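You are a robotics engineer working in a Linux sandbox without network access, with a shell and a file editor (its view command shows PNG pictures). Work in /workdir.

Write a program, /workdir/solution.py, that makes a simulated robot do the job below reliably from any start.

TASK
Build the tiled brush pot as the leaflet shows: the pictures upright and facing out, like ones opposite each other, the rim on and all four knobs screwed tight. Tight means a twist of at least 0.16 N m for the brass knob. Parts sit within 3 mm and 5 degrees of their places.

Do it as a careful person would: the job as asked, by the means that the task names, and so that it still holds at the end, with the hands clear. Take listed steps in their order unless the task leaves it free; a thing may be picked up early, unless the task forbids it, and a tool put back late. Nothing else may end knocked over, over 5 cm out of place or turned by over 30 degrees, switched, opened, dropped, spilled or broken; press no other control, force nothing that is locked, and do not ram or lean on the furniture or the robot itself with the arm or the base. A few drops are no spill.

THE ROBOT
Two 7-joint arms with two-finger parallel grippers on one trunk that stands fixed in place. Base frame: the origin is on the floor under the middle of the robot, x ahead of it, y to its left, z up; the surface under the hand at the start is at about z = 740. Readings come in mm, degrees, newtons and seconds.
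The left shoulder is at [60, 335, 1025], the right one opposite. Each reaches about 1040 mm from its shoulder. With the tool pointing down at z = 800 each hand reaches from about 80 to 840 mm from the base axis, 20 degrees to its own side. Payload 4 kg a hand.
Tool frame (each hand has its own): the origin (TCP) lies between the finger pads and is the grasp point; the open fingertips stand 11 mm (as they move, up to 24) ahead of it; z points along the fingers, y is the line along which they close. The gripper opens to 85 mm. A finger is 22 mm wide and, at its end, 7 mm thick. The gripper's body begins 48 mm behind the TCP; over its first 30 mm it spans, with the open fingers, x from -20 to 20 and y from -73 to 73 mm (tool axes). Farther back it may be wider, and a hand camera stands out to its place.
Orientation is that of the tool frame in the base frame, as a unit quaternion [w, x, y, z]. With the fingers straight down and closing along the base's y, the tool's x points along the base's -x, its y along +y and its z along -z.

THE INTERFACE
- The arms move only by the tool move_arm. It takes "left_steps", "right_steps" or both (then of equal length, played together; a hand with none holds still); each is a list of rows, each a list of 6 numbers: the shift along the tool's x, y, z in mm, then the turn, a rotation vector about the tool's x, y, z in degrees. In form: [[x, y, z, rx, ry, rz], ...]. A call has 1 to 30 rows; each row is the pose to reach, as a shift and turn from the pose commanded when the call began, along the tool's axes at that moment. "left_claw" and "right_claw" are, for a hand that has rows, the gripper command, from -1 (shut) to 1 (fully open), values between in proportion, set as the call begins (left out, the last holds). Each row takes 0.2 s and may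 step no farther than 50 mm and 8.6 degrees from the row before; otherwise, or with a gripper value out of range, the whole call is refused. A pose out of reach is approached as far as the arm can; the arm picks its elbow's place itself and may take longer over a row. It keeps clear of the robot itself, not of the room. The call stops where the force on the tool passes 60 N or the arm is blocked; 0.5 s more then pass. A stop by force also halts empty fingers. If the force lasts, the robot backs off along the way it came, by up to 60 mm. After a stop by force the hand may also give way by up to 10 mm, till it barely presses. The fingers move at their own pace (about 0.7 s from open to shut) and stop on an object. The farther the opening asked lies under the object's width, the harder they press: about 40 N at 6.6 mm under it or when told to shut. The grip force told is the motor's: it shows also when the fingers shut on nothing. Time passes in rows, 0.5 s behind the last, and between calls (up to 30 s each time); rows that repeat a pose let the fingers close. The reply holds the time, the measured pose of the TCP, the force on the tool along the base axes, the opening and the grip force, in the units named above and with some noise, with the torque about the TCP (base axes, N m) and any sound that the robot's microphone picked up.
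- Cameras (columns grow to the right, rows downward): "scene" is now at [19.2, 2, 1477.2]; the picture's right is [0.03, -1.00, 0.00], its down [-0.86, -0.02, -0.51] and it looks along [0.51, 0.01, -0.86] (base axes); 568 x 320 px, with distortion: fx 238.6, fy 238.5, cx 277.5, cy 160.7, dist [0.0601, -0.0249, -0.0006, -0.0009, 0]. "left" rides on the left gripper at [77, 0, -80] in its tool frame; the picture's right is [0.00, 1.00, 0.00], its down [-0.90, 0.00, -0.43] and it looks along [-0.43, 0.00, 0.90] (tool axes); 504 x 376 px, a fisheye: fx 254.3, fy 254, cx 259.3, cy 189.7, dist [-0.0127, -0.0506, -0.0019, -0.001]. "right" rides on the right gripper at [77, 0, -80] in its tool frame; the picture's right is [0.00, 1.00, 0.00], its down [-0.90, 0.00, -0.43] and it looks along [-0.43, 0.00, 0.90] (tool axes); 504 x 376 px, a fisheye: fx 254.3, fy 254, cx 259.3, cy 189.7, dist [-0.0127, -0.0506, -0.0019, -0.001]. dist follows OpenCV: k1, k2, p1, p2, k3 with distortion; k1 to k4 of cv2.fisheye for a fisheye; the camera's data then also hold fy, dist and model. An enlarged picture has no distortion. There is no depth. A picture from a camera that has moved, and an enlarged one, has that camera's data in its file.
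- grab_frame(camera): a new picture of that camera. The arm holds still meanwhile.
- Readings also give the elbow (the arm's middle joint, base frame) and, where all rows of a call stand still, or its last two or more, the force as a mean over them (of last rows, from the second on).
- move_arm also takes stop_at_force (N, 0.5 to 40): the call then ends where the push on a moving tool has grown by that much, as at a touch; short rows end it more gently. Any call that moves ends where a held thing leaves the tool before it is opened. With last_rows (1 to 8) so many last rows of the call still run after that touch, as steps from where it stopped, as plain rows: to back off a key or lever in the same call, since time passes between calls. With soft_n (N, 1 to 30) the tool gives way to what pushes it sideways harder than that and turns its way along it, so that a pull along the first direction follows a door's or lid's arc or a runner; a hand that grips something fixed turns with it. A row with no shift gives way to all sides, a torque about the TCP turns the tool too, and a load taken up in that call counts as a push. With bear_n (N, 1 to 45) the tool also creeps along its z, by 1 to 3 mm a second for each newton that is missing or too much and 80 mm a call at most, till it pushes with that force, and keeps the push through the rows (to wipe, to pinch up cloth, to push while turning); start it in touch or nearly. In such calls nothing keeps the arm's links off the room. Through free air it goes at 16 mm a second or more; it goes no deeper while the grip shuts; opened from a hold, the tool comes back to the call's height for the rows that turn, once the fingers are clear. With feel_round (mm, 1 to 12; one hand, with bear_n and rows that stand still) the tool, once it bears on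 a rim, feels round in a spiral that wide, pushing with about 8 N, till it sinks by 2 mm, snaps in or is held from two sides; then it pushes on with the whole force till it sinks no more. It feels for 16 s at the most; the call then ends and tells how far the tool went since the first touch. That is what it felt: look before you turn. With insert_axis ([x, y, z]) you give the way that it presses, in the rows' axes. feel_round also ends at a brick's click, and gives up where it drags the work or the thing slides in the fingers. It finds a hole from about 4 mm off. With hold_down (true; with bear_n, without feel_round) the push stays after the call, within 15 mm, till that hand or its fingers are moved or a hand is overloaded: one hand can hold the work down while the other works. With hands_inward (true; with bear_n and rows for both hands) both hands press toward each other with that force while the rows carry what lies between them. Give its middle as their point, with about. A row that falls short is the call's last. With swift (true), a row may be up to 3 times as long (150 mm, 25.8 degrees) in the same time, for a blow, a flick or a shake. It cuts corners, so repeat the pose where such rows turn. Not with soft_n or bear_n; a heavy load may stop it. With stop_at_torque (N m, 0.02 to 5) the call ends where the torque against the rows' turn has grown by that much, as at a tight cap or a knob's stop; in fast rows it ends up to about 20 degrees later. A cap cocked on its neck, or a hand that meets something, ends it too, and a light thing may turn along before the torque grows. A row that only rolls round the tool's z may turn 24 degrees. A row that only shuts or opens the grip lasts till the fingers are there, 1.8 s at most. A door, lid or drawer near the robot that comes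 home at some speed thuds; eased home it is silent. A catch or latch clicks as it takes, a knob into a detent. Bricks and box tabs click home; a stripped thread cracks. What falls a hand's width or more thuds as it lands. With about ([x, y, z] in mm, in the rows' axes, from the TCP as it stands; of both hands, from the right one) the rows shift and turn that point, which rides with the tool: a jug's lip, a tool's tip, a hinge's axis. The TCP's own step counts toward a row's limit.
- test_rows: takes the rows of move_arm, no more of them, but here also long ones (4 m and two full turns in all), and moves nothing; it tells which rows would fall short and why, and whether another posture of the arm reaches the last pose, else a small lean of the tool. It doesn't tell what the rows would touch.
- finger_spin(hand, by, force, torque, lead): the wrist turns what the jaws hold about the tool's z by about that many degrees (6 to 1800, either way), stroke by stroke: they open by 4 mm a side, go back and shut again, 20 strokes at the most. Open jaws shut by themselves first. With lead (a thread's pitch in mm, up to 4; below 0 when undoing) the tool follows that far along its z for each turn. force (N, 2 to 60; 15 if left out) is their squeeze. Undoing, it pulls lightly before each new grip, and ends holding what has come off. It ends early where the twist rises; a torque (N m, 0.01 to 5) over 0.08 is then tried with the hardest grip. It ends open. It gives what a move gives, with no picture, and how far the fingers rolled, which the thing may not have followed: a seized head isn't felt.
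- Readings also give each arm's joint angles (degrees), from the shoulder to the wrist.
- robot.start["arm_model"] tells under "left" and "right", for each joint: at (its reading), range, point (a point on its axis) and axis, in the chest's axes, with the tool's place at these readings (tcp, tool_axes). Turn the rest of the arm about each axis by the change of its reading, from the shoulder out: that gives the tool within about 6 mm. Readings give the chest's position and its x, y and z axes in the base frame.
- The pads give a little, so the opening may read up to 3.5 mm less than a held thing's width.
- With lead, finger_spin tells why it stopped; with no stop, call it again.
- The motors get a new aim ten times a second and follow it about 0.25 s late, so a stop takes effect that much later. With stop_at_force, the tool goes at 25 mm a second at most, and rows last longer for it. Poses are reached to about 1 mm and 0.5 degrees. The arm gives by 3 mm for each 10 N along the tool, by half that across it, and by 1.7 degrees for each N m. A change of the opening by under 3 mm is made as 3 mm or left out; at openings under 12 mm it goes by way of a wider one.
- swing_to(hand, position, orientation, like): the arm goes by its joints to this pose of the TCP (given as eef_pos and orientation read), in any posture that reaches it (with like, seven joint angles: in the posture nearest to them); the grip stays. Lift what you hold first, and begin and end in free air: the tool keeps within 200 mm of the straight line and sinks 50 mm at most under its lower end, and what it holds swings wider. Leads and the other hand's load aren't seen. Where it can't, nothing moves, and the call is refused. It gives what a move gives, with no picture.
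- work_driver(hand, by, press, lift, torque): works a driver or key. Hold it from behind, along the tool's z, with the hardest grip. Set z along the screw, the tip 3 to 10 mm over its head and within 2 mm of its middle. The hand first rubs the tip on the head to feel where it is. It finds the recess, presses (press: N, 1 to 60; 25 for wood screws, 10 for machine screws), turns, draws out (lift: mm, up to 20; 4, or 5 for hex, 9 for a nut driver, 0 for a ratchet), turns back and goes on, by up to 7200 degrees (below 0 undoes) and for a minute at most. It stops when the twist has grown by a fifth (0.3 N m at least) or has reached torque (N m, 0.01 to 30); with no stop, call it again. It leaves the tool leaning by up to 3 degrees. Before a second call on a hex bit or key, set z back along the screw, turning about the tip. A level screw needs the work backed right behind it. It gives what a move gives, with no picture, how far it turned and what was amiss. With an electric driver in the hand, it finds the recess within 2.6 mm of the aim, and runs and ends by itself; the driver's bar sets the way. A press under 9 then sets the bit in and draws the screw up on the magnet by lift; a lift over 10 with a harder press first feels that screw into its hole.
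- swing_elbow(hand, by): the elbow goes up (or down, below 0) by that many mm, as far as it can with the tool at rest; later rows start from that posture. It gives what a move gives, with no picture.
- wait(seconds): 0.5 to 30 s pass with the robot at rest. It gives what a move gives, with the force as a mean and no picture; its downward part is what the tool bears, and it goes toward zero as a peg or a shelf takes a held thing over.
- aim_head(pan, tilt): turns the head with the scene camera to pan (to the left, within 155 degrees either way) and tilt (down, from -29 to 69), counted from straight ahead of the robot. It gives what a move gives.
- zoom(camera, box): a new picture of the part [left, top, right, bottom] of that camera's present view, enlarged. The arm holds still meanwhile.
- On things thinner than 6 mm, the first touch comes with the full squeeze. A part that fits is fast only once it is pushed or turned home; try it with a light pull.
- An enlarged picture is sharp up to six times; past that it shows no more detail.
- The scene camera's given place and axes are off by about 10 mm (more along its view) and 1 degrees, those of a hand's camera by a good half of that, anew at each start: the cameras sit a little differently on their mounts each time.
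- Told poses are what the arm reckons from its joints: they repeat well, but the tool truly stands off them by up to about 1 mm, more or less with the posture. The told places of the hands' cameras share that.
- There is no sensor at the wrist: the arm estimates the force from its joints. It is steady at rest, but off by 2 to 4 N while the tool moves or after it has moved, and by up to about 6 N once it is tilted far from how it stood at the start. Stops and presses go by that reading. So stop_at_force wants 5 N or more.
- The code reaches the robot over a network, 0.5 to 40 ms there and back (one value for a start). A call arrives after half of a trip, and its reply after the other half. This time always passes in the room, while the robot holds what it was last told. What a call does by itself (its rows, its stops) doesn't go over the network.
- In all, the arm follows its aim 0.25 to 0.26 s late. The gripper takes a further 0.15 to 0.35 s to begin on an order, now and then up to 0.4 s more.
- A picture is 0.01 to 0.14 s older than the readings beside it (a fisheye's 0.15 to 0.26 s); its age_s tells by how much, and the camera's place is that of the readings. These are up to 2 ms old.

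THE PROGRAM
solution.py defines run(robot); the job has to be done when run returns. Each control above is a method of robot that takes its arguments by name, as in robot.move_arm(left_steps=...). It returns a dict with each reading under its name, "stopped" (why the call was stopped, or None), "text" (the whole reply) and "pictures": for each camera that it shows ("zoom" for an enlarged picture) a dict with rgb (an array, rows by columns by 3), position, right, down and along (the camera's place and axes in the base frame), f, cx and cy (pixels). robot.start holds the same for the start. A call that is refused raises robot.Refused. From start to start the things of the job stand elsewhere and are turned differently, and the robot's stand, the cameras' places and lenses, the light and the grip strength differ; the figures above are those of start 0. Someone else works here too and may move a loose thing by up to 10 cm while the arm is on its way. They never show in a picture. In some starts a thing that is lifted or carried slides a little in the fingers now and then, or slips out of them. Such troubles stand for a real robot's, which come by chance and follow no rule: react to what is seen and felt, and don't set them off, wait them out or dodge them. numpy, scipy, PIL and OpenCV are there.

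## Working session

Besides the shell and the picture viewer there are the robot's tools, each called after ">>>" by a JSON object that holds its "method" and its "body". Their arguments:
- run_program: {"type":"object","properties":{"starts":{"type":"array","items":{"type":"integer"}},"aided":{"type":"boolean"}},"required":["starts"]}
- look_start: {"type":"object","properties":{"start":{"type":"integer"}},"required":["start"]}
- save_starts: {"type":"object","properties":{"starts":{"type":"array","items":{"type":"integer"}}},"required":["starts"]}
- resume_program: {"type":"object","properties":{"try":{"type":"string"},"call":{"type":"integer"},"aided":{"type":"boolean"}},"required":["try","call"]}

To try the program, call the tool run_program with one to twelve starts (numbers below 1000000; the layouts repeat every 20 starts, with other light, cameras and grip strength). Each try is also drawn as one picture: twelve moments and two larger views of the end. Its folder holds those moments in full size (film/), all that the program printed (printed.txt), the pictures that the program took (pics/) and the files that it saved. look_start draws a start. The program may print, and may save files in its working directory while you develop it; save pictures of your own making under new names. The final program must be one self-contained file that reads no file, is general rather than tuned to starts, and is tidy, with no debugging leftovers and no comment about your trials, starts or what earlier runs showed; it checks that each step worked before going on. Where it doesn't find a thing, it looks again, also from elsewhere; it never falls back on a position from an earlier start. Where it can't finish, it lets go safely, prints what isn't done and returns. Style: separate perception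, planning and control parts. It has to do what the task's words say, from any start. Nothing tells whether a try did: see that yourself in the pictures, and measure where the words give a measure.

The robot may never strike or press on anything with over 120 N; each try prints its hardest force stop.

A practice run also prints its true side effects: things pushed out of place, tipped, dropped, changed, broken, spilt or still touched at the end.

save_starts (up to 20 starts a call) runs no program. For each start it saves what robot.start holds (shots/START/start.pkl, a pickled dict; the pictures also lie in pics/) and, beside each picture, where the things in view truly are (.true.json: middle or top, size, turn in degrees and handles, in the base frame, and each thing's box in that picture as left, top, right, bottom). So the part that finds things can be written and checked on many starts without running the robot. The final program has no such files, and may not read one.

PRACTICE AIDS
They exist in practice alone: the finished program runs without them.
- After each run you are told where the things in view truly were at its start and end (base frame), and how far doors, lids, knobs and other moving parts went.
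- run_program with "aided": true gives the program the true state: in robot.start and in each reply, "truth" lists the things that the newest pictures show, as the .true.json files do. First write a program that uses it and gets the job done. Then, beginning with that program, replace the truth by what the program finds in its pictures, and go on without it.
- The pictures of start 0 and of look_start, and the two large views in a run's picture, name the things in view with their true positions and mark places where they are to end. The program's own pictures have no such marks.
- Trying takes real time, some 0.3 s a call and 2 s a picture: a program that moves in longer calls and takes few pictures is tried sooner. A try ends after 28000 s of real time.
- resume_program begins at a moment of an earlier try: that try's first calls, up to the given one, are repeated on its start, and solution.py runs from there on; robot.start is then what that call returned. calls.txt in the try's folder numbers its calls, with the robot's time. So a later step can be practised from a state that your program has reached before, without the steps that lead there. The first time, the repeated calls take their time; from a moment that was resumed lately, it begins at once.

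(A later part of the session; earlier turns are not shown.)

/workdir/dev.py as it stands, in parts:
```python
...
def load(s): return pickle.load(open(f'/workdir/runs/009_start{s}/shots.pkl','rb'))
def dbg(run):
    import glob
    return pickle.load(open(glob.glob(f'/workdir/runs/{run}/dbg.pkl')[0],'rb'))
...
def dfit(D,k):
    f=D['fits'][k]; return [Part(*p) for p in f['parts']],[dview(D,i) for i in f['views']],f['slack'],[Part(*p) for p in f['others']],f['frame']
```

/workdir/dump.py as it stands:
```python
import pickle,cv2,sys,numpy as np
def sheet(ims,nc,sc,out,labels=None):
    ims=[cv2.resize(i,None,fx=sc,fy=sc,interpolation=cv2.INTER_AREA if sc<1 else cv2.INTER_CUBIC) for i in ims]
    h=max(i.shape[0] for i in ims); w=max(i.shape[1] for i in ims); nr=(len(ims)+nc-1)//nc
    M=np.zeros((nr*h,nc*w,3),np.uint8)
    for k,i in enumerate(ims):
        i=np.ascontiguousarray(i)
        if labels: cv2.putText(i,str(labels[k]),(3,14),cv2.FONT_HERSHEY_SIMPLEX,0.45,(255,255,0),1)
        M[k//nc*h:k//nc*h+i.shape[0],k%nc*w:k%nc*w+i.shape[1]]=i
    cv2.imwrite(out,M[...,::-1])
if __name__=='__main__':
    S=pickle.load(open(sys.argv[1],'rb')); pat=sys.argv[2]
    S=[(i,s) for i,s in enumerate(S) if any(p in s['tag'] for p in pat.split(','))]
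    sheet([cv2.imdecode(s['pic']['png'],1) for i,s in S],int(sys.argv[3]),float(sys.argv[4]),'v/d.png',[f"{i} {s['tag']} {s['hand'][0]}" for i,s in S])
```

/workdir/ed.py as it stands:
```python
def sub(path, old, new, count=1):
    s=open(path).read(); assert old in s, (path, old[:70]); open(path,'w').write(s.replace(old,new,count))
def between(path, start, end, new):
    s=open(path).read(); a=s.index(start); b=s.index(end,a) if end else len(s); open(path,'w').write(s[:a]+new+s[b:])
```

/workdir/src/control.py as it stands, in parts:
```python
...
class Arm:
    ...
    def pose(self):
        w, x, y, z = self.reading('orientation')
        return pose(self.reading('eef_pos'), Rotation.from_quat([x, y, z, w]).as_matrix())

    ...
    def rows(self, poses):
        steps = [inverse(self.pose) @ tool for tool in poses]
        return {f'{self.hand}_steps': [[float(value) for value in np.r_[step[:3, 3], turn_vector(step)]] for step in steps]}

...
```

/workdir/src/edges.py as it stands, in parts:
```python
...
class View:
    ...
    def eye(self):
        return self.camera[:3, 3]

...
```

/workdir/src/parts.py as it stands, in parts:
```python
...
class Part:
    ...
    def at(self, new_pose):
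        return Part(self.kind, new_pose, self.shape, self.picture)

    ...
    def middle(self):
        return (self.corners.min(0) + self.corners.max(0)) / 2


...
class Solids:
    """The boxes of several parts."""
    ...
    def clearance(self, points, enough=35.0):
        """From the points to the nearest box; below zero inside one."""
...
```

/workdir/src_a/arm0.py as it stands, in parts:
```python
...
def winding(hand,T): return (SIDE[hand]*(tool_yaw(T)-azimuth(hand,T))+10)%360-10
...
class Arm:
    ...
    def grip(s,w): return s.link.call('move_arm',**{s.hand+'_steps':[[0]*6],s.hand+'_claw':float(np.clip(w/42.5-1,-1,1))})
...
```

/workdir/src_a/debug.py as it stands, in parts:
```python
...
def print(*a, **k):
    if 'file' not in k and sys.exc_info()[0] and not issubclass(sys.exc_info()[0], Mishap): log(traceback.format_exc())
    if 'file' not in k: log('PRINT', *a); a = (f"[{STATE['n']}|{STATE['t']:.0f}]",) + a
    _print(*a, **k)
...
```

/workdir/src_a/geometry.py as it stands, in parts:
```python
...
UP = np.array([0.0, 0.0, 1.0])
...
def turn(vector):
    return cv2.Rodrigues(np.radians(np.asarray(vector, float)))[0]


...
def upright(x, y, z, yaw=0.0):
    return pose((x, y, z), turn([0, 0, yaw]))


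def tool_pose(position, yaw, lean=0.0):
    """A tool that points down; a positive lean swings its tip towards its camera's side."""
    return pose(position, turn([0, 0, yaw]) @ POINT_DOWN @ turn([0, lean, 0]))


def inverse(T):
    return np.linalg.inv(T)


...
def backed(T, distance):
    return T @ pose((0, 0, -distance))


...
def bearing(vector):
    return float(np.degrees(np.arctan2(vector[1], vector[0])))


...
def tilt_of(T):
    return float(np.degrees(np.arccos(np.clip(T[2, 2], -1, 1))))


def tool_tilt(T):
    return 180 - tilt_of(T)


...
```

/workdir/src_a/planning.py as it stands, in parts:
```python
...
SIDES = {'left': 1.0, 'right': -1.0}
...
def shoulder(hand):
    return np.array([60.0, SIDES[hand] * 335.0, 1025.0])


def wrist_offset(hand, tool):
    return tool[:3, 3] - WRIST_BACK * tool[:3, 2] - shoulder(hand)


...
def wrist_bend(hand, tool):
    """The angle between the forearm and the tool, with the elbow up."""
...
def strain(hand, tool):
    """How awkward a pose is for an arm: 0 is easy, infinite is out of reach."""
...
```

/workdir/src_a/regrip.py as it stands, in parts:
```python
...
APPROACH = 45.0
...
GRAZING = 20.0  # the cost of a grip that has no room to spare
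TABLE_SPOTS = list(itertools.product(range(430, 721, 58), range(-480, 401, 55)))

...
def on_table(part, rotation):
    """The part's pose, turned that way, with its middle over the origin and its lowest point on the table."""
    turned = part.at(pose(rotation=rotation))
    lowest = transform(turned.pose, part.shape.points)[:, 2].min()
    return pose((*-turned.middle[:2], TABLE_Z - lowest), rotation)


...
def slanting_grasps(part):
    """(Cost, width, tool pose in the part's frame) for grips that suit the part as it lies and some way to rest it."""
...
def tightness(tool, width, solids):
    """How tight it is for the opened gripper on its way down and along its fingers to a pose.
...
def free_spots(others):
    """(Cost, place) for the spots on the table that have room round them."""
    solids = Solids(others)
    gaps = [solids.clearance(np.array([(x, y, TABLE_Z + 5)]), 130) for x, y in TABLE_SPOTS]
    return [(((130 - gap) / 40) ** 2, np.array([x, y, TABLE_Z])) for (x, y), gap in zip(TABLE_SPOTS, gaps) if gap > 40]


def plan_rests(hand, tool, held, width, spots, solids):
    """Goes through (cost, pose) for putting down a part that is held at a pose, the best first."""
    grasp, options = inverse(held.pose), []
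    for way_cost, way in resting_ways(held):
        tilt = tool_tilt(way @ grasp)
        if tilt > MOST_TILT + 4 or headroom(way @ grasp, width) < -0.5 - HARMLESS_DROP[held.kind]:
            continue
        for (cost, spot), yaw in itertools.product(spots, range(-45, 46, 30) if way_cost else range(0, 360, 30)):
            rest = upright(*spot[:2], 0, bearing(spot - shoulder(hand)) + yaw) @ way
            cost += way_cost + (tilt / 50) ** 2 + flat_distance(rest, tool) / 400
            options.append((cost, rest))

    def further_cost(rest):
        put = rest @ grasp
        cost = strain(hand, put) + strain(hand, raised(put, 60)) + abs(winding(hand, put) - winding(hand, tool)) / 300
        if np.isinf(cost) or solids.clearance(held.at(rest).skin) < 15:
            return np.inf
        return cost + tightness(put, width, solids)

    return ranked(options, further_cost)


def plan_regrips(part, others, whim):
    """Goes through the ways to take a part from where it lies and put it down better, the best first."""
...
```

```bash
cd /workdir && cat src/survey.py | sed -n 1,170p; ls shots | head -30; ls shots/0 shots/0/pics
```

```text
# ======================================================================================
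# Perception, 2: finding things on the table
# ======================================================================================

CELL = 2.0
MAP_X, MAP_Y = np.meshgrid(np.arange(200, 940, CELL), np.arange(-700, 700, CELL), indexing='ij')

# A footprint: its half sizes, those of its window, and the turn after which it looks the same
FOOTPRINTS = {
    'base': ((64, 64), None, 90), 'rim': ((60, 60), (35, 35), 90), 'knob': ((7, 7), None, 1),
    'stand': ((35, 125), None, 180), 'rack': ((47.5, 125), None, 180),
}


class TableMap:
    """The table from above. Only what several views agree on is kept, so tall things do not smear."""

    def __init__(self, views, others=()):
        cells = np.dstack([MAP_X, MAP_Y, np.full(MAP_X.shape, TABLE_Z + 8)])
        warmth, light = zip(*(self.layers(view, cells, others) for view in views))
        self.warmth = self.agreed(warmth)
        self.wood = np.clip((self.warmth - 0.15) / 0.2, 0, 1)
        self.paper = np.clip((self.agreed(np.maximum(np.add(light, 0.05), warmth)) - 0.15) / 0.2, 0, 1)  # blank or printed

    @staticmethod
    def layers(view, cells, others):
        """How much redder and how much lighter than the bare table each cell looks."""
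        coarse = cells[::5, ::5]
        shown = view.shows(coarse.reshape(-1, 3), others).reshape(coarse.shape[:2])
        shown = ndimage.binary_erosion(shown, border_value=1).repeat(5, 0).repeat(5, 1)
        colour = np.log(view.sample(cells) + 4)
        warmth, light = colour[..., 0] - colour[..., 2], colour.mean(2)
        middle = shown & (MAP_X > 340) & (MAP_X < 700) & (np.abs(MAP_Y) < 480)
        if not middle.any():
            return np.full(shown.shape, np.inf), np.full(shown.shape, np.inf)
        warmth -= np.percentile(warmth[middle], 35)
        light -= np.median(light[middle & (np.abs(warmth) < 0.08)])
        return np.where(shown, warmth, np.inf), np.where(shown, light, np.inf)

    @staticmethod
    def agreed(layers):
        """The lower quartile over the views that show a cell."""
        rank = np.isfinite(layers).sum(0) // 4
        values = np.take_along_axis(np.sort(layers, axis=0), rank[None], axis=0)[0]
        return np.where(np.isfinite(values), values, 0).astype(np.float32)

    @staticmethod
    def best_place(layer, pattern, size, yaws):
        """Where a pattern, a function that says what is inside and outside it, fits the layer best."""
        steps = np.arange(-size, size + 1, CELL)
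        x, y = np.meshgrid(steps, steps, indexing='ij')
        best = (-np.inf, None)
        for yaw in yaws:
            cos, sin = np.cos(np.radians(yaw)), np.sin(np.radians(yaw))
            inside, outside = pattern(cos * x + sin * y, cos * y - sin * x)
            kernel = (inside / inside.sum() - outside / outside.sum()).astype(np.float32)
            scores = cv2.filter2D(layer, -1, kernel, borderType=cv2.BORDER_CONSTANT)
            cell = np.unravel_index(np.argmax(scores), scores.shape)
            if scores[cell] > best[0]:
                best = (scores[cell], upright(MAP_X[cell], MAP_Y[cell], TABLE_Z, yaw))
        return best

    def take(self, kind):
        """The best wood-coloured footprint of this kind, if there is one; it is then rubbed out."""
        (half_x, half_y), window, period = FOOTPRINTS[kind]
        gap = 9 if kind == 'knob' else 2

        def pattern(x, y):
            beyond = np.maximum(np.abs(x) - half_x, np.abs(y) - half_y)
            hollow = (np.abs(x) < window[0]) & (np.abs(y) < window[1]) if window else np.zeros(x.shape, bool)
            return (beyond < 0) & ~hollow, ((beyond > gap) & (beyond < gap + 10)) | hollow

        size = 2 * round(np.hypot(half_x + gap + 10, half_y + gap + 10) / 2)
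        score, place = self.best_place(self.wood, pattern, size, np.arange(0, period, 3))
        return self.rub_out(Part(kind, place), 5) if score > 0.55 else None

    def take_knobs(self, count):
        knobs = []
        for _ in range(count + 4):
            knob = self.take('knob')
            if knob is None or len(knobs) == count:
                break
            if self.warmth[np.hypot(MAP_X - knob.pose[0, 3], MAP_Y - knob.pose[1, 3]) < 8].mean() > 0.5:
                knobs.append(knob)
        return knobs

    def take_leaflet(self):
        """The tent card, by the long bright foot that it turns to the robot."""
        def pattern(x, y):
            span = np.abs(y) < 210
            beside = (np.abs(y) > 214) & (np.abs(y) < 240) & (x > 0) & (x < 30)
            return span & (x > 0) & (x < 30), (span & (x < -4) & (x > -24)) | beside

        score, place = self.best_place(self.paper, pattern, 244, np.arange(-30, 31, 2))
        return self.rub_out(Part('leaflet', place), 8) if score > 0.5 else None

    def without(self, parts):
        for part in parts:
            self.rub_out(part, 5)
        return self

    def rub_out(self, part, margin):
        low, high = part.shape.boxes[:, 0].min(0) - margin, part.shape.boxes[:, 1].max(0) + margin
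        cells = transform(inverse(part.pose), np.dstack([MAP_X, MAP_Y, np.full(MAP_X.shape, TABLE_Z + 8)]))
        covered = np.all((cells > low) & (cells < high), axis=2)
        self.wood[covered] = self.paper[covered] = 0
        return part


def picture_on(tile, views, others):
    """Which picture the views show on the tile's -y face: a red fish, a blue flower or none."""
    x, z = np.meshgrid(np.linspace(-26, 26, 27), np.linspace(48, 84, 19))
    points = transform(tile.pose, np.dstack([x, np.full(x.shape, -3.6), z]))
    colours = []
    for view in views:
        if unit(view.eye - tile.middle) @ tile.pose[:3, 1] < -0.12:
            colours.append(view.sample(points).reshape(-1, 3)[view.shows(points.reshape(-1, 3), others)])
    if sum(map(len, colours)) < 200:
        return None
    colours = np.log(np.concatenate(colours) + 4)
    red, green, blue = (colours - np.median(colours - colours.mean(1, keepdims=True), axis=0)).T
    fish, flower = np.mean(red - green > 0.22), np.mean(blue - red > 0.22)
    if max(fish, flower) < 0.08:
        return None
    return 'fish' if fish > flower else 'flower'


def turned_to_grooves(post, views, others):
    """The post's pose, turned by quarters so that its grooves lie where the views show notches in its top."""
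    sides = [post.pose @ upright(0, 0, 0, yaw) for yaw in range(0, 360, 90)]
    notched = np.array([support([Part('post', side, SHAPES['notch'])], views, others) for side in sides])
    return sides[np.argmax(notched + np.roll(notched, -1))]


def locate(part, view, others, slacks=None):
    """The pose of an upright part near where it is expected, or None."""
    slacks = slacks or ((UNMOVED, ON_TABLE) if part.kind in ('rim', 'knob') else (IN_HOLDER,))
    slack = slacks[-1]
    seen = match_near_first([part], [view], slacks, others)
    part = part.at(seen.motion @ part.pose)
    turns = {'post': lambda: [turned_to_grooves(part, [view], others)],
             'knob': lambda: [part.pose @ upright(0, 0, 0, yaw) for yaw in (0, -10, 10)]}.get(part.kind, lambda: [part.pose])
    seen, start = max(((match([part.at(start)], [view], (1, 1, *slack[2:]), others), start) for start in turns()),
                      key=lambda pair: pair[0].support)
    return seen.motion @ start if seen.found else None


def identify(expected, view, others):
    """The post or tile that stands at a place in a holder, or None; a tile counts only if its picture shows."""
    found = locate(expected, view, others)
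    if found is None:
        return None
    if expected.kind == 'post':
        return expected.at(found)
    for tile in (expected.at(found), expected.at(found @ upright(0, 0, 0, 180))):
        tile.picture = picture_on(tile, [view], others)
        if tile.picture:
            return tile
    return None
0
1
10
11
12
13
14
15
16
17
18
19
2
3
4
5
6
7
8
9
shots/0:
pics
start.pkl

shots/0/pics:
000_left.json
000_left.png
000_left.true.json
000_right.json
000_right.png
000_right.true.json
000_scene.json
000_scene.png
000_scene.true.json
```

```bash
cd /workdir && nproc && grep -l "plan_regrips" t*.py; cat $(grep -l "plan_regrips" t*.py | tail -1) | head -60; python - <<'E'
import json
print(json.dumps(json.load(open('/workdir/shots/0/pics/000_scene.true.json')))[:1500])
E
```

```text
2
t28.py
t37.py
from t28 import *
for run in ('024_start21','024_start22','024_start33','027_start40','027_start43','027_start46','027_start49','028_start41','028_start45','028_start56'):
  for l,part,others in cases(run):
    if tilt_of(part.pose)<5 or tilt_of(part.pose)>175 and part.kind!='knob': continue
    t=time.time(); P=next(plan_regrips(part,others,lambda:0),None)
    print(run,l[10:70],'->',P and (P.hand,round(tool_tilt(part.pose@P.grasp)),round(tilt_of(P.rest))),f'{time.time()-t:.1f}s',flush=True)
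{"time_s": 0.0, "things": [{"name": "pot base", "centre": [454.0, 30.0, 809.0], "size": [130.0, 130.0, 139.0], "yaw": 167.0, "tilt": 0, "foot_top_z": [740.0, 879.0], "box": [241, 123, 286, 180]}, {"name": "grooved post", "centre": [389.0, 162.0, 804.0], "size": [24.0, 24.0, 105.0], "yaw": -84.0, "tilt": 0, "foot_top_z": [752.0, 857.0], "box": [214, 154, 228, 178]}, {"name": "tall fish tile", "centre": [431.0, -215.0, 802.0], "size": [75.0, 7.0, 99.0], "yaw": -90.0, "tilt": 0, "foot_top_z": [752.0, 851.0], "box": [324, 149, 353, 166]}, {"name": "grooved post", "centre": [451.0, 168.0, 804.0], "size": [24.0, 24.0, 105.0], "yaw": 6.0, "tilt": 0, "foot_top_z": [752.0, 857.0], "box": [216, 138, 229, 162]}, {"name": "tall flower tile", "centre": [493.0, -215.0, 802.0], "size": [75.0, 7.0, 99.0], "yaw": -90.0, "tilt": 0, "foot_top_z": [752.0, 851.0], "box": [322, 134, 351, 152]}, {"name": "grooved post", "centre": [512.0, 175.0, 804.0], "size": [24.0, 24.0, 105.0], "yaw": -84.0, "tilt": 0, "foot_top_z": [752.0, 857.0], "box": [217, 123, 229, 147]}, {"name": "tall fish tile", "centre": [555.0, -215.0, 802.0], "size": [75.0, 7.0, 99.0], "yaw": -90.0, "tilt": 0, "foot_top_z": [752.0, 851.0], "box": [321, 119, 348, 138]}, {"name": "grooved post", "centre": [574.0, 181.0, 804.0], "size": [24.0, 24.0, 105.0], "yaw": -174.0, "tilt": 0, "foot_top_z": [752.0, 857.0], "box": [217, 109, 229, 133]}, {"name": "tall flower tile", "centre": [617.0, -215.0, 802.0], "size": [75.0, 7.0, 99.0], "yaw":
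```

```bash
cd /workdir && cat > t57.py <<'E'
# kinematic simulation of standing up fallen parts
from dev import *
import glob
from multiprocessing import Pool
def scenes():
    out=[]
    for run in sorted(glob.glob('runs/04[012]_start*')+glob.glob('runs/03[5-9]_start*')):
        if not os.path.exists(run+'/dbg.pkl'): continue
        D=pickle.load(open(run+'/dbg.pkl','rb'))
        for f in D['fits']:
            o=[Part(*p) for p in f['others']]
            if f['who'] in('locate','<genexpr>') or 1:
                ks=[p.kind for p in o]
                if 'leaflet' in ks and 'base' in ks and ks.count('knob')==4 and ks.count('post')==4 and 'rim' in ks:
                    out.append((run[5:],[(p.kind,p.pose) for p in o])); break
    return out
if not os.path.exists('scenes.pkl'): pickle.dump(scenes(),open('scenes.pkl','wb'))
S=pickle.load(open('scenes.pkl','rb'))
def case(seed):
    r=np.random.default_rng(seed); name,o=S[seed%len(S)]; others=[Part(*p) for p in o]
    kind=sys.argv[1]; sol=Solids(others)
    while True:
        p=Part(kind,np.eye(4))
        if kind=='tile': R=turn([90*r.choice([-1,1]),0,0]) if r.random()<.85 else turn([0,90,0])
        elif kind=='post': R=turn([90,0,0])@turn(UP*90*r.integers(4))
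        else: R=turn([r.choice([90,180]),0,0])@turn(UP*30*r.integers(12))
        p=p.at(upright(r.uniform(340,700),r.uniform(-450,400),0,r.uniform(0,360))@on_table(p,R))
        if sol.clearance(p.skin)>12: break
    hist=[p.middle[:2].round().tolist()]
    for n in range(6):
        P=next(plan_regrips(p,others,lambda:0),None)
        if P is None: return seed,name,'noplan',n,hist
        p=p.at(P.rest); hist.append((P.hand[0],*p.middle[:2].round().tolist(),round(tilt_of(p.pose))))
        if tilt_of(p.pose)<5: return seed,name,'ok',n+1,hist
    return seed,name,'LOOP',6,hist
if __name__=='__main__':
    print(len(S))
    from collections import Counter
    C=Counter()
    with Pool(2) as pool:
        for res in pool.imap(case,range(int(sys.argv[2]))):
            C[res[2:4]]+=1
            if res[2]!='ok' or res[3]>2: print(res,flush=True)
    print(sorted(C.items()))
E
export OMP_NUM_THREADS=1 OPENBLAS_NUM_THREADS=1; time timeout 550 python t57.py tile 60
```

```text
12
[(('ok', 1), 50), (('ok', 2), 10)]
real	3m7.788s
user	6m4.557s
sys	0m0.244s
```

```bash
cd /workdir && grep -n "" runs/042_start74/log.txt | awk -F'[][|]' '$2>=798 && $2<=822' | grep -v "fit#" | cut -c1-230; cat > t58.py <<'E'
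from dev import *
D=dbg('042_start74')
parts,views,slack,others,frame=dfit(D,750)
p=parts[0]; print(p.middle, p.pose[:3,2], p.pose[:3,1],[(o.kind,o.middle) for o in others if o.kind in('base','rack','knob','stand')])
for P in itertools.islice(plan_regrips(p,others,lambda:0),8):
    pick=p.pose@P.grasp; put=P.rest@P.grasp
    print(P.hand,P.width,round(tool_tilt(pick)),round(tool_tilt(put)),round(tilt_of(P.rest)),P.rest[:3,3],strain(P.hand,pick),strain(P.hand,backed(pick,45)))
for cost,w,g in slanting_grasps(p):
    pick=p.pose@g
    if tool_tilt(g)<=62: print(round(cost,1),w,round(tool_tilt(pick)),[ (round(strain(h,pick),1), round(np.linalg.norm(wrist_offset(h,pick)[:2])),round(winding(h,pick)),round(wrist_bend(h,pick))) for h in SIDES])
E
python t58.py | head -40
```

```text
1566:[798|1341] REC tile flower [ 430.9 -424.4  743.2] tilt 90 [226, 227, 228] | truth ('tall flower tile', [430.0, -425.0, 743.0], 90, 92.0)
1567:[798|1341] < examine True
1568:[798|1341] < put_down 
1569:[798|1341] < set_right True
1570:[798|1341] < do_step 
1571:[798|1341] > do_step ('tile', 'flower', [2])
1572:[798|1341] > set_right tile flower [ 430.9 -424.4  743.2] tilt 90
1573:[799|1344]       move_a r 5 {} [ 561.  -352.  1085.1] F [ 1.  -1.7  0.4] w 84.7 g 0.0 j [ 24  31  51  66 -23  92 -84] Mz 0.05  
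1574:[800|1347]       move_a r 16 {} [ 488.6 -449.3 1085.2] F [2.2 0.8 0.7] w 84.7 g 0.0 j [ 3 19 28 77 -9 85 30] Mz 0.13  
1575:[801|1351]       move_a r 15 {} [ 419.7 -540.8 1084.4] F [ 0.5 -0.2  0. ] w 84.7 g 0.0 j [-18  14  15  83  -4  83 144] Mz -0.11  
1576:[802|1351]    ! test_rows ['every row is in reach']
1577:[803|1355]       move_a r 16 {} [ 430.1 -423.5 1084.6] F [ 0.4 -1.1  1.5] w 84.7 g 0.0 j [ 4  9 22 89 -3 82 20] Mz -0.11  
1578:[804|1358]       move_a r 15 {} [ 429.6 -425.   801.6] F [1.3 0.3 1.5] w 85.1 g 0.0 j [ -1  32  16 118 -16  31  32] Mz 0.2  | tile [  0.4   0.  -58.6] z740 y92 t90 base[-98.0]
1580:[806|1359]       move_a r 1 {} [ 431.6 -424.9  792.2] F [ 0.3 -0.7  1.7] w 84.7 g 0.0 j [ -2  34  16 117 -16  31  32] Mz -0.09  | tile [ -1.6  -0.1 -49.2] z740 y92 t90 base[-98.0]
1581:[807|1362]       move_a r 9 {'stop_at_force': 8.0} [ 430.2 -424.9  756.7] F [1.4 0.3 1.5] w 84.7 g 0.0 j [ -4  38  14 118 -20  26  35] Mz 0.07  | tile [ -0.2  -0.1 -13.7] z740 y92 t90 base[-98.0]
1582:[808|1364]       move_a r 1 {'right_claw': -1.0} [ 430.  -425.   756.9] F [ 0.4 -0.3  1.5] w 74.8 g 44.0 j [ -4  38  14 118 -20  26  35] Mz 0.13  | tile [  0.    1.  -12.9] z740 y92 t90 base[-98.0]
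1583:[809|1365]       move_a r 6 {} [ 430.5 -424.5  776.9] F [ 0.9 -1.  -1.1] w 74.8 g 44.0 j [ -3  36  16 117 -19  29  34] Mz -0.01  | tile [ -0.5   0.5 -12.9] z760 y92 t90 base[-98.0]
1584:[809|1365] > put_down 
1593:[810|1365] LOAD tile True v 230 mid [ 431.2 -423.8  763.4] tilt 89.5 yaw 91.4 | truth (array([-1.2, -0.2,  0.6]), 90, 92.0)
1594:[811|1365]    ! test_rows ['every row is in reach']
1595:[812|1366]       move_a r 1 {} [ 430.  -424.7  796.9] F [ 1.1 -0.8 -0.2] w 74.8 g 44.0 j [ -2  33  17 117 -17  33  33] Mz -0.09  | tile [  0.    0.7 -12.9] z780 y92 t90 base[-98.0]
1596:[813|1368]       move_a r 3 {} [ 430.1 -425.7  796.7] F [ 0.  -0.5 -1. ] w 74.8 g 44.0 j [ -2  33  17 117 -17  32  33] Mz 0.01  | tile [ -0.1   0.7 -13.7] z779 y92 t91 base[-98.0]
1605:[814|1368] LOAD tile True v 231 mid [ 430.9 -424.6  783.3] tilt 90.1 yaw 91.2 | truth (array([-0.9, -0.4, -0.3]), 90, 92.0)
1606:[815|1369]       move_a r 4 {} [ 429.  -426.3  766.9] F [-0.1 -0.5  1.6] w 74.8 g 43.0 j [ -3  37  15 118 -19  27  35] Mz 0.05  | tile [  0.    0.3 -13.9] z749 y92 t90 base[-98.0]
1607:[816|1372]       move_a r 12 {'stop_at_force': 6.0} [ 429.2 -426.3  756.8] F [0.7 0.3 0.7] w 74.8 g 44.0 j [ -4  38  13 118 -20  26  35] Mz 0.0 STOP | tile [ -0.2   0.3 -12.8] z740 y92 t90 base[-98.0]
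1608:[817|1373]       move_a r 6 {'stop_at_force': 6.0} [ 429.7 -426.3  756.7] F [0.7 0.3 2.1] w 74.8 g 44.0 j [ -5  38  13 118 -20  25  35] Mz 0.09 STOP | tile [ -0.7   0.3 -12.7] z740 y92 t90 base[-98.0]
1609:[818|1374]       move_a r 1 {} [ 429.6 -426.3  757.4] F [ 1.5 -0.5 -0.4] w 74.8 g 44.0 j [ -4  38  13 118 -19  25  35] Mz -0.06  | tile [ -0.6   0.3 -13.4] z741 y92 t90 base[-98.0]
1610:[819|1375]       move_a r 1 {'right_claw': 0.9952941176470587} [ 429.6 -426.3  757.5] F [ 1.5 -0.5  0.6] w 85.1 g 0.0 j [ -4  38  13 118 -19  26  35] Mz -0.06  | tile [ -0.6   0.3 -14.5] z740 y92 t90 base[-98.0]
1611:[820|1377]       move_a r 6 {} [ 430.  -426.2  802.6] F [1.9 1.7 0.1] w 85.1 g 0.0 j [ -2  32  17 117 -16  33  32] Mz 0.09  | tile [ -1.    0.2 -59.6] z740 y92 t90 base[-98.0]
1612:[821|1378]       move_a r 6 {} [ 429.3 -425.3  979.8] F [1.5 0.1 0.5] w 85.1 g 0.0 j [  3  14  22 103  -6  63  22] Mz 0.03  
1613:[822|1380]       move_a r 3 {} [ 429.7 -426.   979.8] F [ 0.5 -0.5  0.8] w 85.1 g 0.0 j [  3  14  22 103  -5  63  22] Mz 0.02  
1614:[822|1380] > examine tile flower [ 430.3 -425.2  744. ] tilt 90
[ 429.91 -425.11  743.57] [-1.   -0.03 -0.01] [ 0.01  0.   -1.  ] [('stand', array([491.33, 195.13, 757.41])), ('rack', array([ 443.09, -237.83,  758.75])), ('knob', array([ 557.34, -372.57,  748.78])), ('knob', array([ 658.61, -139.38,  749.07])), ('knob', array([680.71,  76.79, 748.8 ])), ('knob', array([445.77,  23.03, 749.16])), ('base', array([518. ,  30. , 809.5]))]
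right 74.5 1 0 90 [ 479.24 -423.86  743.45] 0.04878306470065456 0.0
right 74.5 14 15 90 [ 479.24 -423.86  743.45] 0.0 0.0
right 74.5 1 0 90 [ 479.24 -423.86  743.45] 0.0 0.0
right 74.5 14 15 90 [ 479.24 -423.86  743.45] 0.0 0.0
right 74.5 1 0 90 [ 479.24 -423.86  743.45] 0.03527781714003511 0.0
right 74.5 14 15 90 [ 479.24 -423.86  743.45] 0.0 0.0
right 74.5 14 15 90 [ 479.24 -423.86  743.45] 0.0 0.0
right 74.5 1 0 90 [ 478.94 -485.49  743.45] 0.22524281279694153 0.0
2.1 74.5 31 [(inf, 800, 254, 82), (0.9, 253, 156, 35)]
2.0 74.5 31 [(inf, 802, 254, 82), (0.7, 260, 157, 34)]
1.9 74.5 31 [(inf, 800, 74, 82), (inf, 255, 337, 35)]
2.7 74.5 46 [(inf, 784, 259, 80), (inf, 193, 149, 74)]
3.7 74.5 46 [(inf, 784, 259, 80), (inf, 190, 148, 75)]
3.6 74.5 61 [(inf, 776, 263, 80), (inf, 149, 138, 107)]
3.0 74.5 61 [(inf, 777, 263, 80), (inf, 155, 140, 106)]
3.2 74.5 61 [(inf, 776, 263, 80), (inf, 152, 138, 107)]
1.7 74.5 31 [(inf, 792, 257, 84), (2.3, 224, 153, 41)]
1.5 74.5 31 [(inf, 794, 76, 83), (4.3, 232, 334, 39)]
1.6 74.5 31 [(inf, 792, 77, 83), (4.6, 226, 333, 40)]
2.2 74.5 46 [(inf, 779, 261, 81), (inf, 168, 143, 82)]
3.3 74.5 46 [(inf, 779, 262, 82), (inf, 166, 143, 82)]
2.6 74.5 61 [(inf, 774, 265, 81), (inf, 136, 132, 109)]
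3.9 74.5 61 [(inf, 773, 265, 82), (inf, 129, 129, 109)]
2.7 74.5 61 [(inf, 773, 265, 82), (inf, 131, 130, 109)]
2.1 74.5 31 [(inf, 786, 259, 85), (inf, 199, 150, 46)]
2.1 74.5 31 [(inf, 786, 79, 85), (inf, 199, 330, 46)]
3.1 74.5 46 [(inf, 775, 264, 83), (inf, 145, 136, 89)]
3.8 74.5 46 [(inf, 775, 264, 83), (inf, 143, 135, 90)]
2.7 74.5 46 [(inf, 776, 263, 83), (inf, 152, 138, 87)]
3.2 74.5 61 [(inf, 771, 267, 83), (inf, 116, 120, 107)]
4.4 74.5 61 [(inf, 771, 268, 84), (inf, 113, 117, 106)]
```

```bash
cd /workdir && python - <<'E'
from ed import *
sub('src/regrip.py','range(-480, 401, 55)','range(-425, 401, 55)')
sub('src/regrip.py','''    grasp, options = inverse(held.pose), []
''','''    grasp, options = inverse(held.pose), []
    for_next_grip = [(cost + strain(hand, tool_pose(spot, bearing(spot - shoulder(hand)) + 180, 45)), spot) for cost, spot in spots]
''')
sub('src/regrip.py','''        for (cost, spot), yaw in itertools.product(spots, range(-45, 46, 30) if way_cost else range(0, 360, 30)):
''','''        places, yaws = (for_next_grip, range(-45, 46, 30)) if way_cost else (spots, range(0, 360, 30))
        for (cost, spot), yaw in itertools.product(places, yaws):
''')
sub('src/regrip.py','''    """Goes through (cost, pose) for putting down a part that is held at a pose, the best first."""
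''','''    """Goes through (cost, pose) for putting down a part that is held at a pose, the best first.

    A part that cannot be stood up at once goes to a spot where the tool can lean outwards for the next grip.
    """
''')
E
export OMP_NUM_THREADS=1 OPENBLAS_NUM_THREADS=1; python t58.py | head -5
sed -i 's/r.uniform(340,700),r.uniform(-450,400)/r.uniform(320,520) if seed%2 else r.uniform(520,740),r.uniform(-470,420)/' t57.py
time timeout 560 python t57.py tile 120
```

```text
[ 429.91 -425.11  743.57] [-1.   -0.03 -0.01] [ 0.01  0.   -1.  ] [('stand', array([491.33, 195.13, 757.41])), ('rack', array([ 443.09, -237.83,  758.75])), ('knob', array([ 557.34, -372.57,  748.78])), ('knob', array([ 658.61, -139.38,  749.07])), ('knob', array([680.71,  76.79, 748.8 ])), ('knob', array([445.77,  23.03, 749.16])), ('base', array([518. ,  30. , 809.5]))]
right 74.5 1 0 90 [ 768.18 -359.79  743.45] 0.04878306470065456 0.0
right 74.5 1 0 90 [ 768.18 -359.79  743.45] 0.03527781714003511 0.0
right 74.5 1 0 90 [ 710.93 -419.43  743.45] 0.0 0.0
right 74.5 14 15 90 [ 701.59 -395.71  743.45] 0.0 0.0
12
[(('ok', 1), 95), (('ok', 2), 25)]
real	6m38.298s
user	12m45.480s
sys	0m8.781s
```

```bash
cd /workdir && export OMP_NUM_THREADS=1 OPENBLAS_NUM_THREADS=1; time timeout 280 python t57.py post 40; time timeout 280 python t57.py knob 30
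```

```text
12
[(('ok', 1), 32), (('ok', 2), 8)]
12
(2, '037_start39', 'ok', 3, [[665.0, 30.0], ('l', 720.0, 290.0, 180), ('l', 604.0, 400.0, 90), ('l', 662.0, 400.0, 0)])
(5, '041_start71', 'LOOP', 6, [[397.0, -106.0], ('r', 546.0, -426.0, 90), ('r', 662.0, -426.0, 90), ('r', 662.0, -426.0, 90), ('r', 662.0, -426.0, 90), ('r', 662.0, -426.0, 90), ('r', 662.0, -426.0, 90)])
(8, '042_start73', 'ok', 3, [[737.0, -186.0], ('r', 430.0, -40.0, 90), ('r', 430.0, 15.0, 90), ('l', 430.0, 345.0, 0)])
(12, '037_start24', 'ok', 3, [[728.0, -302.0], ('r', 546.0, -425.0, 180), ('r', 547.0, -425.0, 90), ('r', 546.0, -425.0, 0)])
(15, '037_start68', 'LOOP', 6, [[483.0, -163.0], ('r', 604.0, -426.0, 90), ('r', 604.0, -426.0, 90), ('r', 604.0, -426.0, 90), ('r', 604.0, -426.0, 90), ('r', 604.0, -426.0, 90), ('r', 604.0, -426.0, 90)])
(17, '041_start71', 'LOOP', 6, [[352.0, 26.0], ('r', 546.0, -426.0, 90), ('r', 662.0, -426.0, 90), ('r', 662.0, -426.0, 90), ('r', 662.0, -426.0, 90), ('r', 662.0, -426.0, 90), ('r', 662.0, -426.0, 90)])
(24, '037_start24', 'LOOP', 6, [[645.0, 308.0], ('r', 430.0, 290.0, 90), ('r', 430.0, 290.0, 90), ('r', 430.0, 290.0, 90), ('r', 430.0, 290.0, 90), ('r', 430.0, 290.0, 90), ('r', 430.0, 290.0, 90)])
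(26, '037_start39', 'LOOP', 6, [[641.0, 95.0], ('l', 430.0, -40.0, 90), ('l', 430.0, -40.0, 90), ('l', 430.0, -40.0, 90), ('l', 430.0, -40.0, 90), ('l', 430.0, -40.0, 90), ('l', 430.0, -40.0, 90)])
(27, '037_start68', 'LOOP', 6, [[382.0, -362.0], ('r', 604.0, -426.0, 90), ('r', 604.0, -426.0, 90), ('r', 604.0, -426.0, 90), ('r', 604.0, -426.0, 90), ('r', 604.0, -426.0, 90), ('r', 604.0, -426.0, 90)])
[(('LOOP', 6), 6), (('ok', 1), 6), (('ok', 2), 15), (('ok', 3), 3)]
real	1m42.974s
user	3m19.609s
sys	0m3.994s

real	2m33.923s
user	4m52.157s
sys	0m5.112s
```

```bash
cd /workdir && for i in 5 6 7 8 9 10 11; do echo "== $i"; cat src/exp$i.py; done; cat build.py
```

```text
== 5
import random
def _run(robot):
    B = Builder(robot); b = B.bench
    b.take_stock()
    rnd = random.Random(int(abs(b.base.pose[0, 3]) * 100))
    def drop(arm, place, seat):
        kind = arm.load.kind
        spots = [s for c, s in free_spots(b.things()) if c < 1.5 and 470 < s[0] < 650 and abs(s[1] - SIDES[arm.hand] * 150) < 330] or [s for c, s in sorted(free_spots(b.things()), key=lambda o: o[0])][:5]
        for _ in range(200):
            spot = rnd.choice(spots)
            tool = tool_pose(spot + UP * rnd.uniform(*dict(knob=(70, 110), post=(150, 190), tile=(150, 190), rim=(100, 140))[kind]), rnd.uniform(0, 360), rnd.choice([-1, 1]) * rnd.uniform(25, 50))
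            if strain(arm.hand, tool) < 1 and room(tool, arm.body, Solids(b.things())) > 25 and transform(tool, arm.body)[:, 2].min() > TABLE_Z + 15: break
        b.go(arm, tool)
        log('TAG drop', kind, arm.carried()[0].middle)
        arm.release(HANDLING[kind].opening); arm.send([arm.pose] * 4)
        raise Mishap('dropped')
    B.mount = drop
    for kind, picture in (('knob', None), ('tile', 'fish'), ('knob', None), ('post', None), ('knob', None), ('tile', 'flower')):
        try:
            B.do_step(kind, picture, [0, 1, 2, 3]); B.do_step(kind, picture, [0, 1, 2, 3])
        except Mishap as m: print(m)
        doubt = True
        for _ in range(8):
            try:
                if doubt: B.free_hands(); b.take_stock(); doubt = False
                bad = [p for p in b.loose if p.kind == kind and (tilt_of(p.pose) >= 5 or kind == 'tile' and not p.picture)]
                if not bad and not b.missing(kind): print('RECOVERED', kind); break
                if not bad: raise Mishap('missing')
                if not B.set_right(bad[0]): raise Mishap('no way')
            except Mishap as m:
                print(m); doubt = True; B.setbacks += 1
                if B.setbacks > 2: print('FAILED', kind); return
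        else: print('FAILED', kind); return
        B.setbacks = 0
== 6
def _run(robot):
    link = Link(robot); A, B = Arm(link, 'left'), Arm(link, 'right')
    def truth(r, name): return [t for t in r.get('truth') or STATE['truth'] if t['name'] == name]
    r = link.call('zoom', camera='scene', box=[100, 0, 500, 320])
    b = truth(r, 'pot base')[0]; base = Part('base', upright(*b['centre'][:2], TABLE_Z, b['yaw']))
    k = max(truth(r, 'brass knob'), key=lambda t: t['centre'][2]); kp = np.array(k['centre'], float)
    S = Solids([base, Part('rim', base.pose @ upright(0, 0, RIM_SEAT + 12))])
    rod = 2 * base.pose[:3, 3] - kp; rod[2] = 897.5
    out = bearing(kp - rod)
    B.set_opening(24); B.travel(raised(tool_pose(rod, out, -15) @ pose((0, 0, 0)), 60), S)
    tipoff = transform(tool_pose((0, 0, 0), out, -15), (0, 0, 18)); gB = tool_pose(rod - np.r_[tipoff[:2], 0], out, -15)
    B.glide(raised(gB, 20)); B.home_in(gB, np.zeros(3))
    yaw = out + 180 + 25; yaw += wrap(k['yaw'] - yaw, 30)
    gA = tool_pose(np.r_[kp[:2], 896.0], yaw)
    A.set_opening(38); A.travel(raised(gA, 50), S); A.glide(raised(gA, 15)); A.home_in(gA, np.zeros(3))
    A.set_opening(0); B.set_opening(0)
    rows = []
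    def note(tag):
        r = link.call('wait', seconds=1.0)
        kk = min(truth(r, 'brass knob'), key=lambda t: np.linalg.norm(t['centre'] - kp))
        rows.append((tag, r['left_moment'][2], tool_yaw(A.pose), tool_yaw(B.pose), A.opening, kk['yaw'], truth(r, 'pot base')[0]['yaw'], *r['left_force'], A.pose[2, 3]))
    for _ in range(4): note('rest')
    axis, start, ang = A.pose[:3, 3] * (1, 1, 0), B.pose, 0
    def go(to, step):
        nonlocal ang
        for a in np.arange(ang, to + 1e-6 * np.sign(step), step)[1:]:
            B.send([pose(axis) @ upright(0, 0, 0, a) @ pose(-axis) @ start]); note(f'{a:.1f}')
        ang = to
    go(2, 0.5); go(-44, -1); go(16, 1); go(0, -1)
    A.set_opening(38)
    for _ in range(4): note('open')
    pickle.dump(rows, open('rows.pkl', 'wb'))
== 7
def _run(robot):
    link = Link(robot); A = Arm(link, 'right')
    def truth(r, name): return [t for t in r.get('truth') or STATE['truth'] if t['name'] == name]
    r = link.call('zoom', camera='scene', box=[100, 0, 500, 320])
    k = max(truth(r, 'brass knob'), key=lambda t: t['centre'][2]); kp = np.array(k['centre'], float)
    log('KNOB', k)
    def state():
        r = link.call('wait', seconds=0.5)
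        kk = min(truth(r, 'brass knob'), key=lambda t: np.linalg.norm(t['centre'] - kp)); b = truth(r, 'pot base')[0]
        return kk, b
    def note(tag):
        kk, b = state(); log('NOTE', tag, 'rel', wrap(kk['yaw'] - b['yaw']), 'base', b['yaw'], 'w', A.opening, 'g', A.reading('grip_force'))
    y0 = tool_yaw(A.pose)
    def onto(off=0, z=896.0):
        A.set_opening(32); kk, b = state()
        yaw = y0 + wrap(kk['yaw'] - y0, 30) + off
        g = tool_pose(np.r_[kk['centre'][:2], z], yaw); A.glide(g); A.home_in(g, np.zeros(3))
    def twist(deg, rows, **o):
        A.set_opening(0); w = A.opening
        A.send([A.pose @ upright(0, 0, 0, a) for a in np.linspace(0, deg, rows + 1)[1:]], **o); log('NOTE   w0', w, 'Mz', A.reading('moment')[2])
    note('start')
    for i in range(3): onto(); twist(12, 6); note('slow')
    for i in range(3): onto(); twist(20, 1); note('quick')
    for i in range(2): onto(6); twist(20, 4); note('early')
    for i in range(2): onto(0, 894.0); twist(12, 3); note('deep')
    for i in range(2): onto(0, 902.0); twist(12, 3); note('shallow')
    for tq in (0.3, 0.3, 0.45, 0.45, 1.0):
        onto(); r = link.call('finger_spin', hand='right', by=15, force=60, torque=tq, lead=1.0); note(f"spin {tq} {r['fingers rolled']} {r['stopped']}")
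    for i in range(2): onto(); twist(45, 2); note('long')
    A.set_opening(38)
== 8
def _run(robot):
    link = Link(robot); A = Arm(link, 'right')
    def truth(r, name): return [t for t in r.get('truth') or STATE['truth'] if t['name'] == name]
    r = link.call('zoom', camera='scene', box=[100, 0, 500, 320])
    k = max(truth(r, 'brass knob'), key=lambda t: t['centre'][2]); kp = np.array(k['centre'], float)
    log('KNOB', k)
    def state():
        r = link.call('wait', seconds=0.5)
        kk = min(truth(r, 'brass knob'), key=lambda t: np.linalg.norm(t['centre'] - kp)); b = truth(r, 'pot base')[0]
        return kk, b
    def note(tag):
        kk, b = state(); log('NOTE', tag, 'rel', wrap(kk['yaw'] - b['yaw']), 'base', b['yaw'], 'w', A.opening, 'g', A.reading('grip_force'))
    y0 = tool_yaw(A.pose)
    def onto(off=0, z=896.0):
        A.set_opening(32); kk, b = state()
        yaw = y0 + wrap(kk['yaw'] - y0, 30) + off
        g = tool_pose(np.r_[kk['centre'][:2], z], yaw); A.glide(g); A.home_in(g, np.zeros(3))
    def twist(deg, rows, **o):
        A.set_opening(0); w = A.opening
        A.send([A.pose @ upright(0, 0, 0, a) for a in np.linspace(0, deg, rows + 1)[1:]], **o); log('NOTE   w0', w, 'Mz', A.reading('moment')[2])
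    note('start')
    log('NOTE y0', y0)
    phase = wrap(k['yaw'] - y0, 30) - (k['yaw'] - y0)
    def onto(off=0, z=896.0):
        A.set_opening(32); kk, b = state()
        g = tool_pose(np.r_[kk['centre'][:2], z], kk['yaw'] + phase - 22.5 + off); A.glide(g); A.home_in(g, np.zeros(3))
    for tq in (0.2, 0.24, 0.28, 0.32, 0.36, 0.4, 0.5):
        onto(2); r = link.call('finger_spin', hand='right', by=20, force=60, torque=tq, lead=1.0); note(f"spin {tq} {r['fingers rolled']} {r['strokes']} {r['stopped']}")
    for i in range(2): onto(); twist(12, 6); note('slow')
    for i in range(3): onto(); twist(20, 1); note('quick')
    for i in range(2): onto(); twist(90, 4); note('long')
    for i in range(2): onto(); twist(72, 3, swift=True); note('swift')
    for tq in (0.24, 0.28, 0.32, 0.36):
        onto(2); r = link.call('finger_spin', hand='right', by=20, force=60, torque=tq, lead=1.0); note(f"spin {tq} {r['fingers rolled']} {r['strokes']} {r['stopped']}")
    A.set_opening(38)
== 9
def _run(robot):
    link = Link(robot); A = Arm(link, 'right')
    def truth(r, name): return [t for t in r.get('truth') or STATE['truth'] if t['name'] == name]
    r = link.call('zoom', camera='scene', box=[100, 0, 500, 320])
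    b = truth(r, 'pot base')[0]; base = Part('base', upright(*b['centre'][:2], TABLE_Z, b['yaw']))
    S = Solids([base, Part('rim', base.pose @ upright(0, 0, RIM_SEAT + 22))])
    for kp in [np.array(t['centre'], float) for t in truth(r, 'brass knob')]:
        r = link.call('zoom', camera='scene', box=[100, 0, 500, 320])
        k = min(truth(r, 'brass knob'), key=lambda t: np.linalg.norm(t['centre'] - kp))
        start, _ = screwing_poses('right', Part('knob', upright(*k['centre'][:2], 869, 0)))
        A.set_opening(38); A.travel(raised(start, 55), S); A.glide(raised(start, 15)); A.home_in(start, np.zeros(3))
        log('NOTE knob', k['centre'], k['yaw'], Builder.tighten(A))
        A.set_opening(38); A.glide(raised(A.pose, 55))
== 10
def _run(robot):
    link = Link(robot)
    for hand in SIDES:
        A = Arm(link, hand)
        log('NOTE', hand, A.pose[:3, 3], 'tilt', tool_tilt(A.pose), 'yaw', tool_yaw(A.pose), A.yaw, A.reading('joint angles'), A.opening, A.reading('force'), A.reading('elbow'), 'stretch', np.linalg.norm(wrist_offset(hand, A.pose)))
    A = min((Arm(link, h) for h in SIDES), key=lambda a: a.pose[2, 3])
    log('NOTE', [t for t in robot.start['truth'] if 'knob' in t['name']])
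    def ok(rows):
        try: link.call('move_arm', **{A.hand + '_steps': rows + [[0, 0, 0, 0, 0, 0], [900, 0, 0, 0, 0, 0]]}); return 'moved'
        except Refusal as e: return str(e)[22:30]
    for tilt in (0.05, 0.1, 0.2, 0.3, 0.5, 0.8, 1.2, 2, 4): log('NOTE tilt', tilt, ok([[0, 0, 0, tilt, 0, 12]]))
    for s in (0.1, 0.2, 0.3, 0.5, 1, 2, 4, 10): log('NOTE shift x', s, ok([[s, 0, 0, 0, 0, 12]]), 'z', ok([[0, 0, s, 0, 0, 12]]))
== 11
_ss = screwing_stretch
def screwing_stretch(base): return _ss(base) + 30
MOST_STEPS = 4
traced(Builder, 'draw_base_nearer')
import sys,os
mods=['head','geometry','parts','edges','survey','strays','planning','regrip','control','job']+sys.argv[1:]
open('/workdir/solution.py','w').write(''.join(open(f'/workdir/src/{m}.py').read() for m in mods if os.path.exists(f'/workdir/src/{m}.py')))
```

```bash
cd /workdir && export OMP_NUM_THREADS=1 OPENBLAS_NUM_THREADS=1; cat > t59.py <<'E'
import sys; seeds=list(map(int,sys.argv[1:])); sys.argv=['x','knob']
from t57 import *
def detail(seed):
    r=np.random.default_rng(seed); name,o=S[seed%len(S)]; others=[Part(*p) for p in o]
    kind='knob'; sol=Solids(others)
    while True:
        p=Part(kind,np.eye(4))
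        R=turn([r.choice([90,180]),0,0])@turn(UP*30*r.integers(12))
        p=p.at(upright(r.uniform(320,520) if seed%2 else r.uniform(520,740),r.uniform(-470,420),0,r.uniform(0,360))@on_table(p,R))
        if sol.clearance(p.skin)>12: break
    for n in range(2):
        print(seed,'at',p.middle,'axis',p.pose[:3,2])
        P=next(plan_regrips(p,others,lambda:0),None); pick=p.pose@P.grasp
        print('  best',P.hand,P.width,round(tool_tilt(pick)),round(tilt_of(P.rest)))
        p=p.at(P.rest)
    print('at',p.middle,'axis',p.pose[:3,2])
    spots=free_spots(others); itself=Solids([p]); rows=[]
    for (cost,w,g),h in itertools.product(slanting_grasps(p),SIDES):
        pick=p.pose@g
        if tool_tilt(g)>66: continue
        st=strain(h,pick)+strain(h,backed(pick,APPROACH))
        if np.isinf(st): continue
        rc,rest=next(plan_rests(h,pick,p.at(inverse(g)),w,spots,sol),(np.inf,np.eye(4)))
        rows.append((round(cost,1),h,w,round(tool_tilt(pick)),round(tool_tilt(g)),round(st,1),round(tightness(pick,w,itself),1),round(tightness(pick,w,sol),1),round(rc,1),round(tilt_of(rest))))
    for x in sorted(rows,key=lambda x:x[0]+x[5]+x[7]+x[8])[:8]: print('    ',x)
for s in seeds: detail(s)
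E
python t59.py 5 24 26 15
```

```text
5 at [ 396.67 -106.46  750.15] axis [ 0. -0. -1.]
  best right 21.2 45 90
5 at [ 546.28 -425.62  750.63] axis [-0.57  0.82  0.  ]
  best right 21.2 0 90
at [ 662.3  -425.6   750.63] axis [-0.59  0.8   0.  ]
     (np.float64(1.5), 'right', 21.2, 30, 60, 0.0, 2.3, 0.0, 8.4, 90)
     (np.float64(2.5), 'right', 21.2, 30, 60, 0.0, 2.3, 0.0, 8.4, 90)
     (np.float64(1.2), 'right', 21.2, 30, 60, 0.0, 2.3, inf, 1.6, 0)
     (np.float64(2.5), 'right', 21.2, 30, 60, 0.0, 2.3, inf, 1.6, 0)
     (np.float64(2.8), 'right', 21.2, 45, 45, 0.0, 2.3, inf, 0.9, 0)
     (np.float64(1.8), 'right', 21.2, 45, 45, 0.0, 2.3, inf, 0.9, 0)
     (np.float64(2.8), 'right', 21.2, 45, 45, 0.0, 2.3, inf, 0.9, 0)
     (np.float64(2.0), 'right', 21.2, 45, 45, 0.0, 2.3, inf, 0.9, 0)
24 at [645.07 308.48 750.63] axis [ 0.52 -0.86  0.  ]
  best right 21.2 33 90
24 at [430.13 290.37 750.63] axis [-0.27 -0.96  0.  ]
  best right 21.2 15 90
at [430.13 290.37 750.63] axis [-0.27 -0.96  0.  ]
     (np.float64(1.5), 'right', 21.2, 30, 60, 0.2, 2.3, 0.5, 9.0, 90)
     (np.float64(2.5), 'right', 21.2, 30, 60, 0.2, 2.3, 1.3, 9.0, 90)
     (np.float64(1.5), 'left', 21.2, 30, 60, 0.0, 2.3, 0.5, 11.4, 90)
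     (np.float64(2.5), 'left', 21.2, 30, 60, 0.0, 2.3, 1.3, 11.4, 90)
     (np.float64(1.2), 'left', 21.2, 30, 60, 0.0, 2.3, inf, 1.7, 0)
     (np.float64(2.5), 'left', 21.2, 30, 60, 0.0, 2.3, inf, 1.7, 0)
     (np.float64(2.8), 'left', 21.2, 45, 45, 0.0, 2.3, inf, 1.1, 0)
     (np.float64(2.8), 'right', 21.2, 45, 45, 0.2, 2.3, inf, 2.5, 0)
26 at [640.63  94.53 750.15] axis [ 0. -0. -1.]
  best left 21.2 60 90
26 at [430.   -40.01 750.63] axis [0.01 1.   0.  ]
  best left 21.2 0 90
at [430.   -40.01 750.63] axis [0.01 1.   0.  ]
     (np.float64(2.3), 'left', 21.2, 60, 30, 0.0, 2.3, inf, 0.6, 0)
     (np.float64(3.4), 'left', 21.2, 60, 30, 0.0, 2.3, inf, 0.6, 0)
     (np.float64(2.8), 'left', 21.2, 45, 45, 0.0, 2.3, inf, 1.1, 0)
     (np.float64(2.8), 'right', 21.2, 45, 45, 0.0, 2.3, inf, 1.2, 0)
     (np.float64(2.0), 'left', 21.2, 45, 45, 0.0, 2.3, inf, 1.1, 0)
     (np.float64(2.0), 'right', 21.2, 45, 45, 0.0, 2.3, inf, 1.1, 0)
     (np.float64(2.8), 'left', 21.2, 45, 45, 0.0, 2.3, inf, 1.1, 0)
     (np.float64(2.8), 'right', 21.2, 45, 45, 3.2, 2.3, inf, 1.2, 0)
15 at [ 483.16 -163.48  750.15] axis [ 0. -0. -1.]
  best right 21.2 60 90
15 at [ 604.29 -425.58  750.63] axis [-0.58  0.81  0.  ]
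  best right 21.2 0 90
at [ 604.29 -425.58  750.63] axis [-0.58  0.81  0.  ]
     (np.float64(1.5), 'right', 21.2, 30, 60, 0.0, 2.1, 0.0, 8.4, 90)
     (np.float64(2.5), 'right', 21.2, 30, 60, 0.0, 2.1, 0.0, 8.4, 90)
     (np.float64(1.2), 'right', 21.2, 30, 60, 0.0, 2.1, 24.3, 1.5, 0)
     (np.float64(2.5), 'right', 21.2, 30, 60, 0.0, 2.1, 23.5, 1.5, 0)
     (np.float64(2.3), 'left', 21.2, 60, 30, 1.3, 2.1, inf, 2.6, 0)
     (np.float64(2.3), 'right', 21.2, 60, 30, 0.0, 2.1, inf, 0.4, 0)
     (np.float64(3.4), 'left', 21.2, 60, 30, 1.1, 2.1, inf, 2.6, 0)
     (np.float64(3.4), 'right', 21.2, 60, 30, 0.0, 2.1, inf, 0.4, 0)
```

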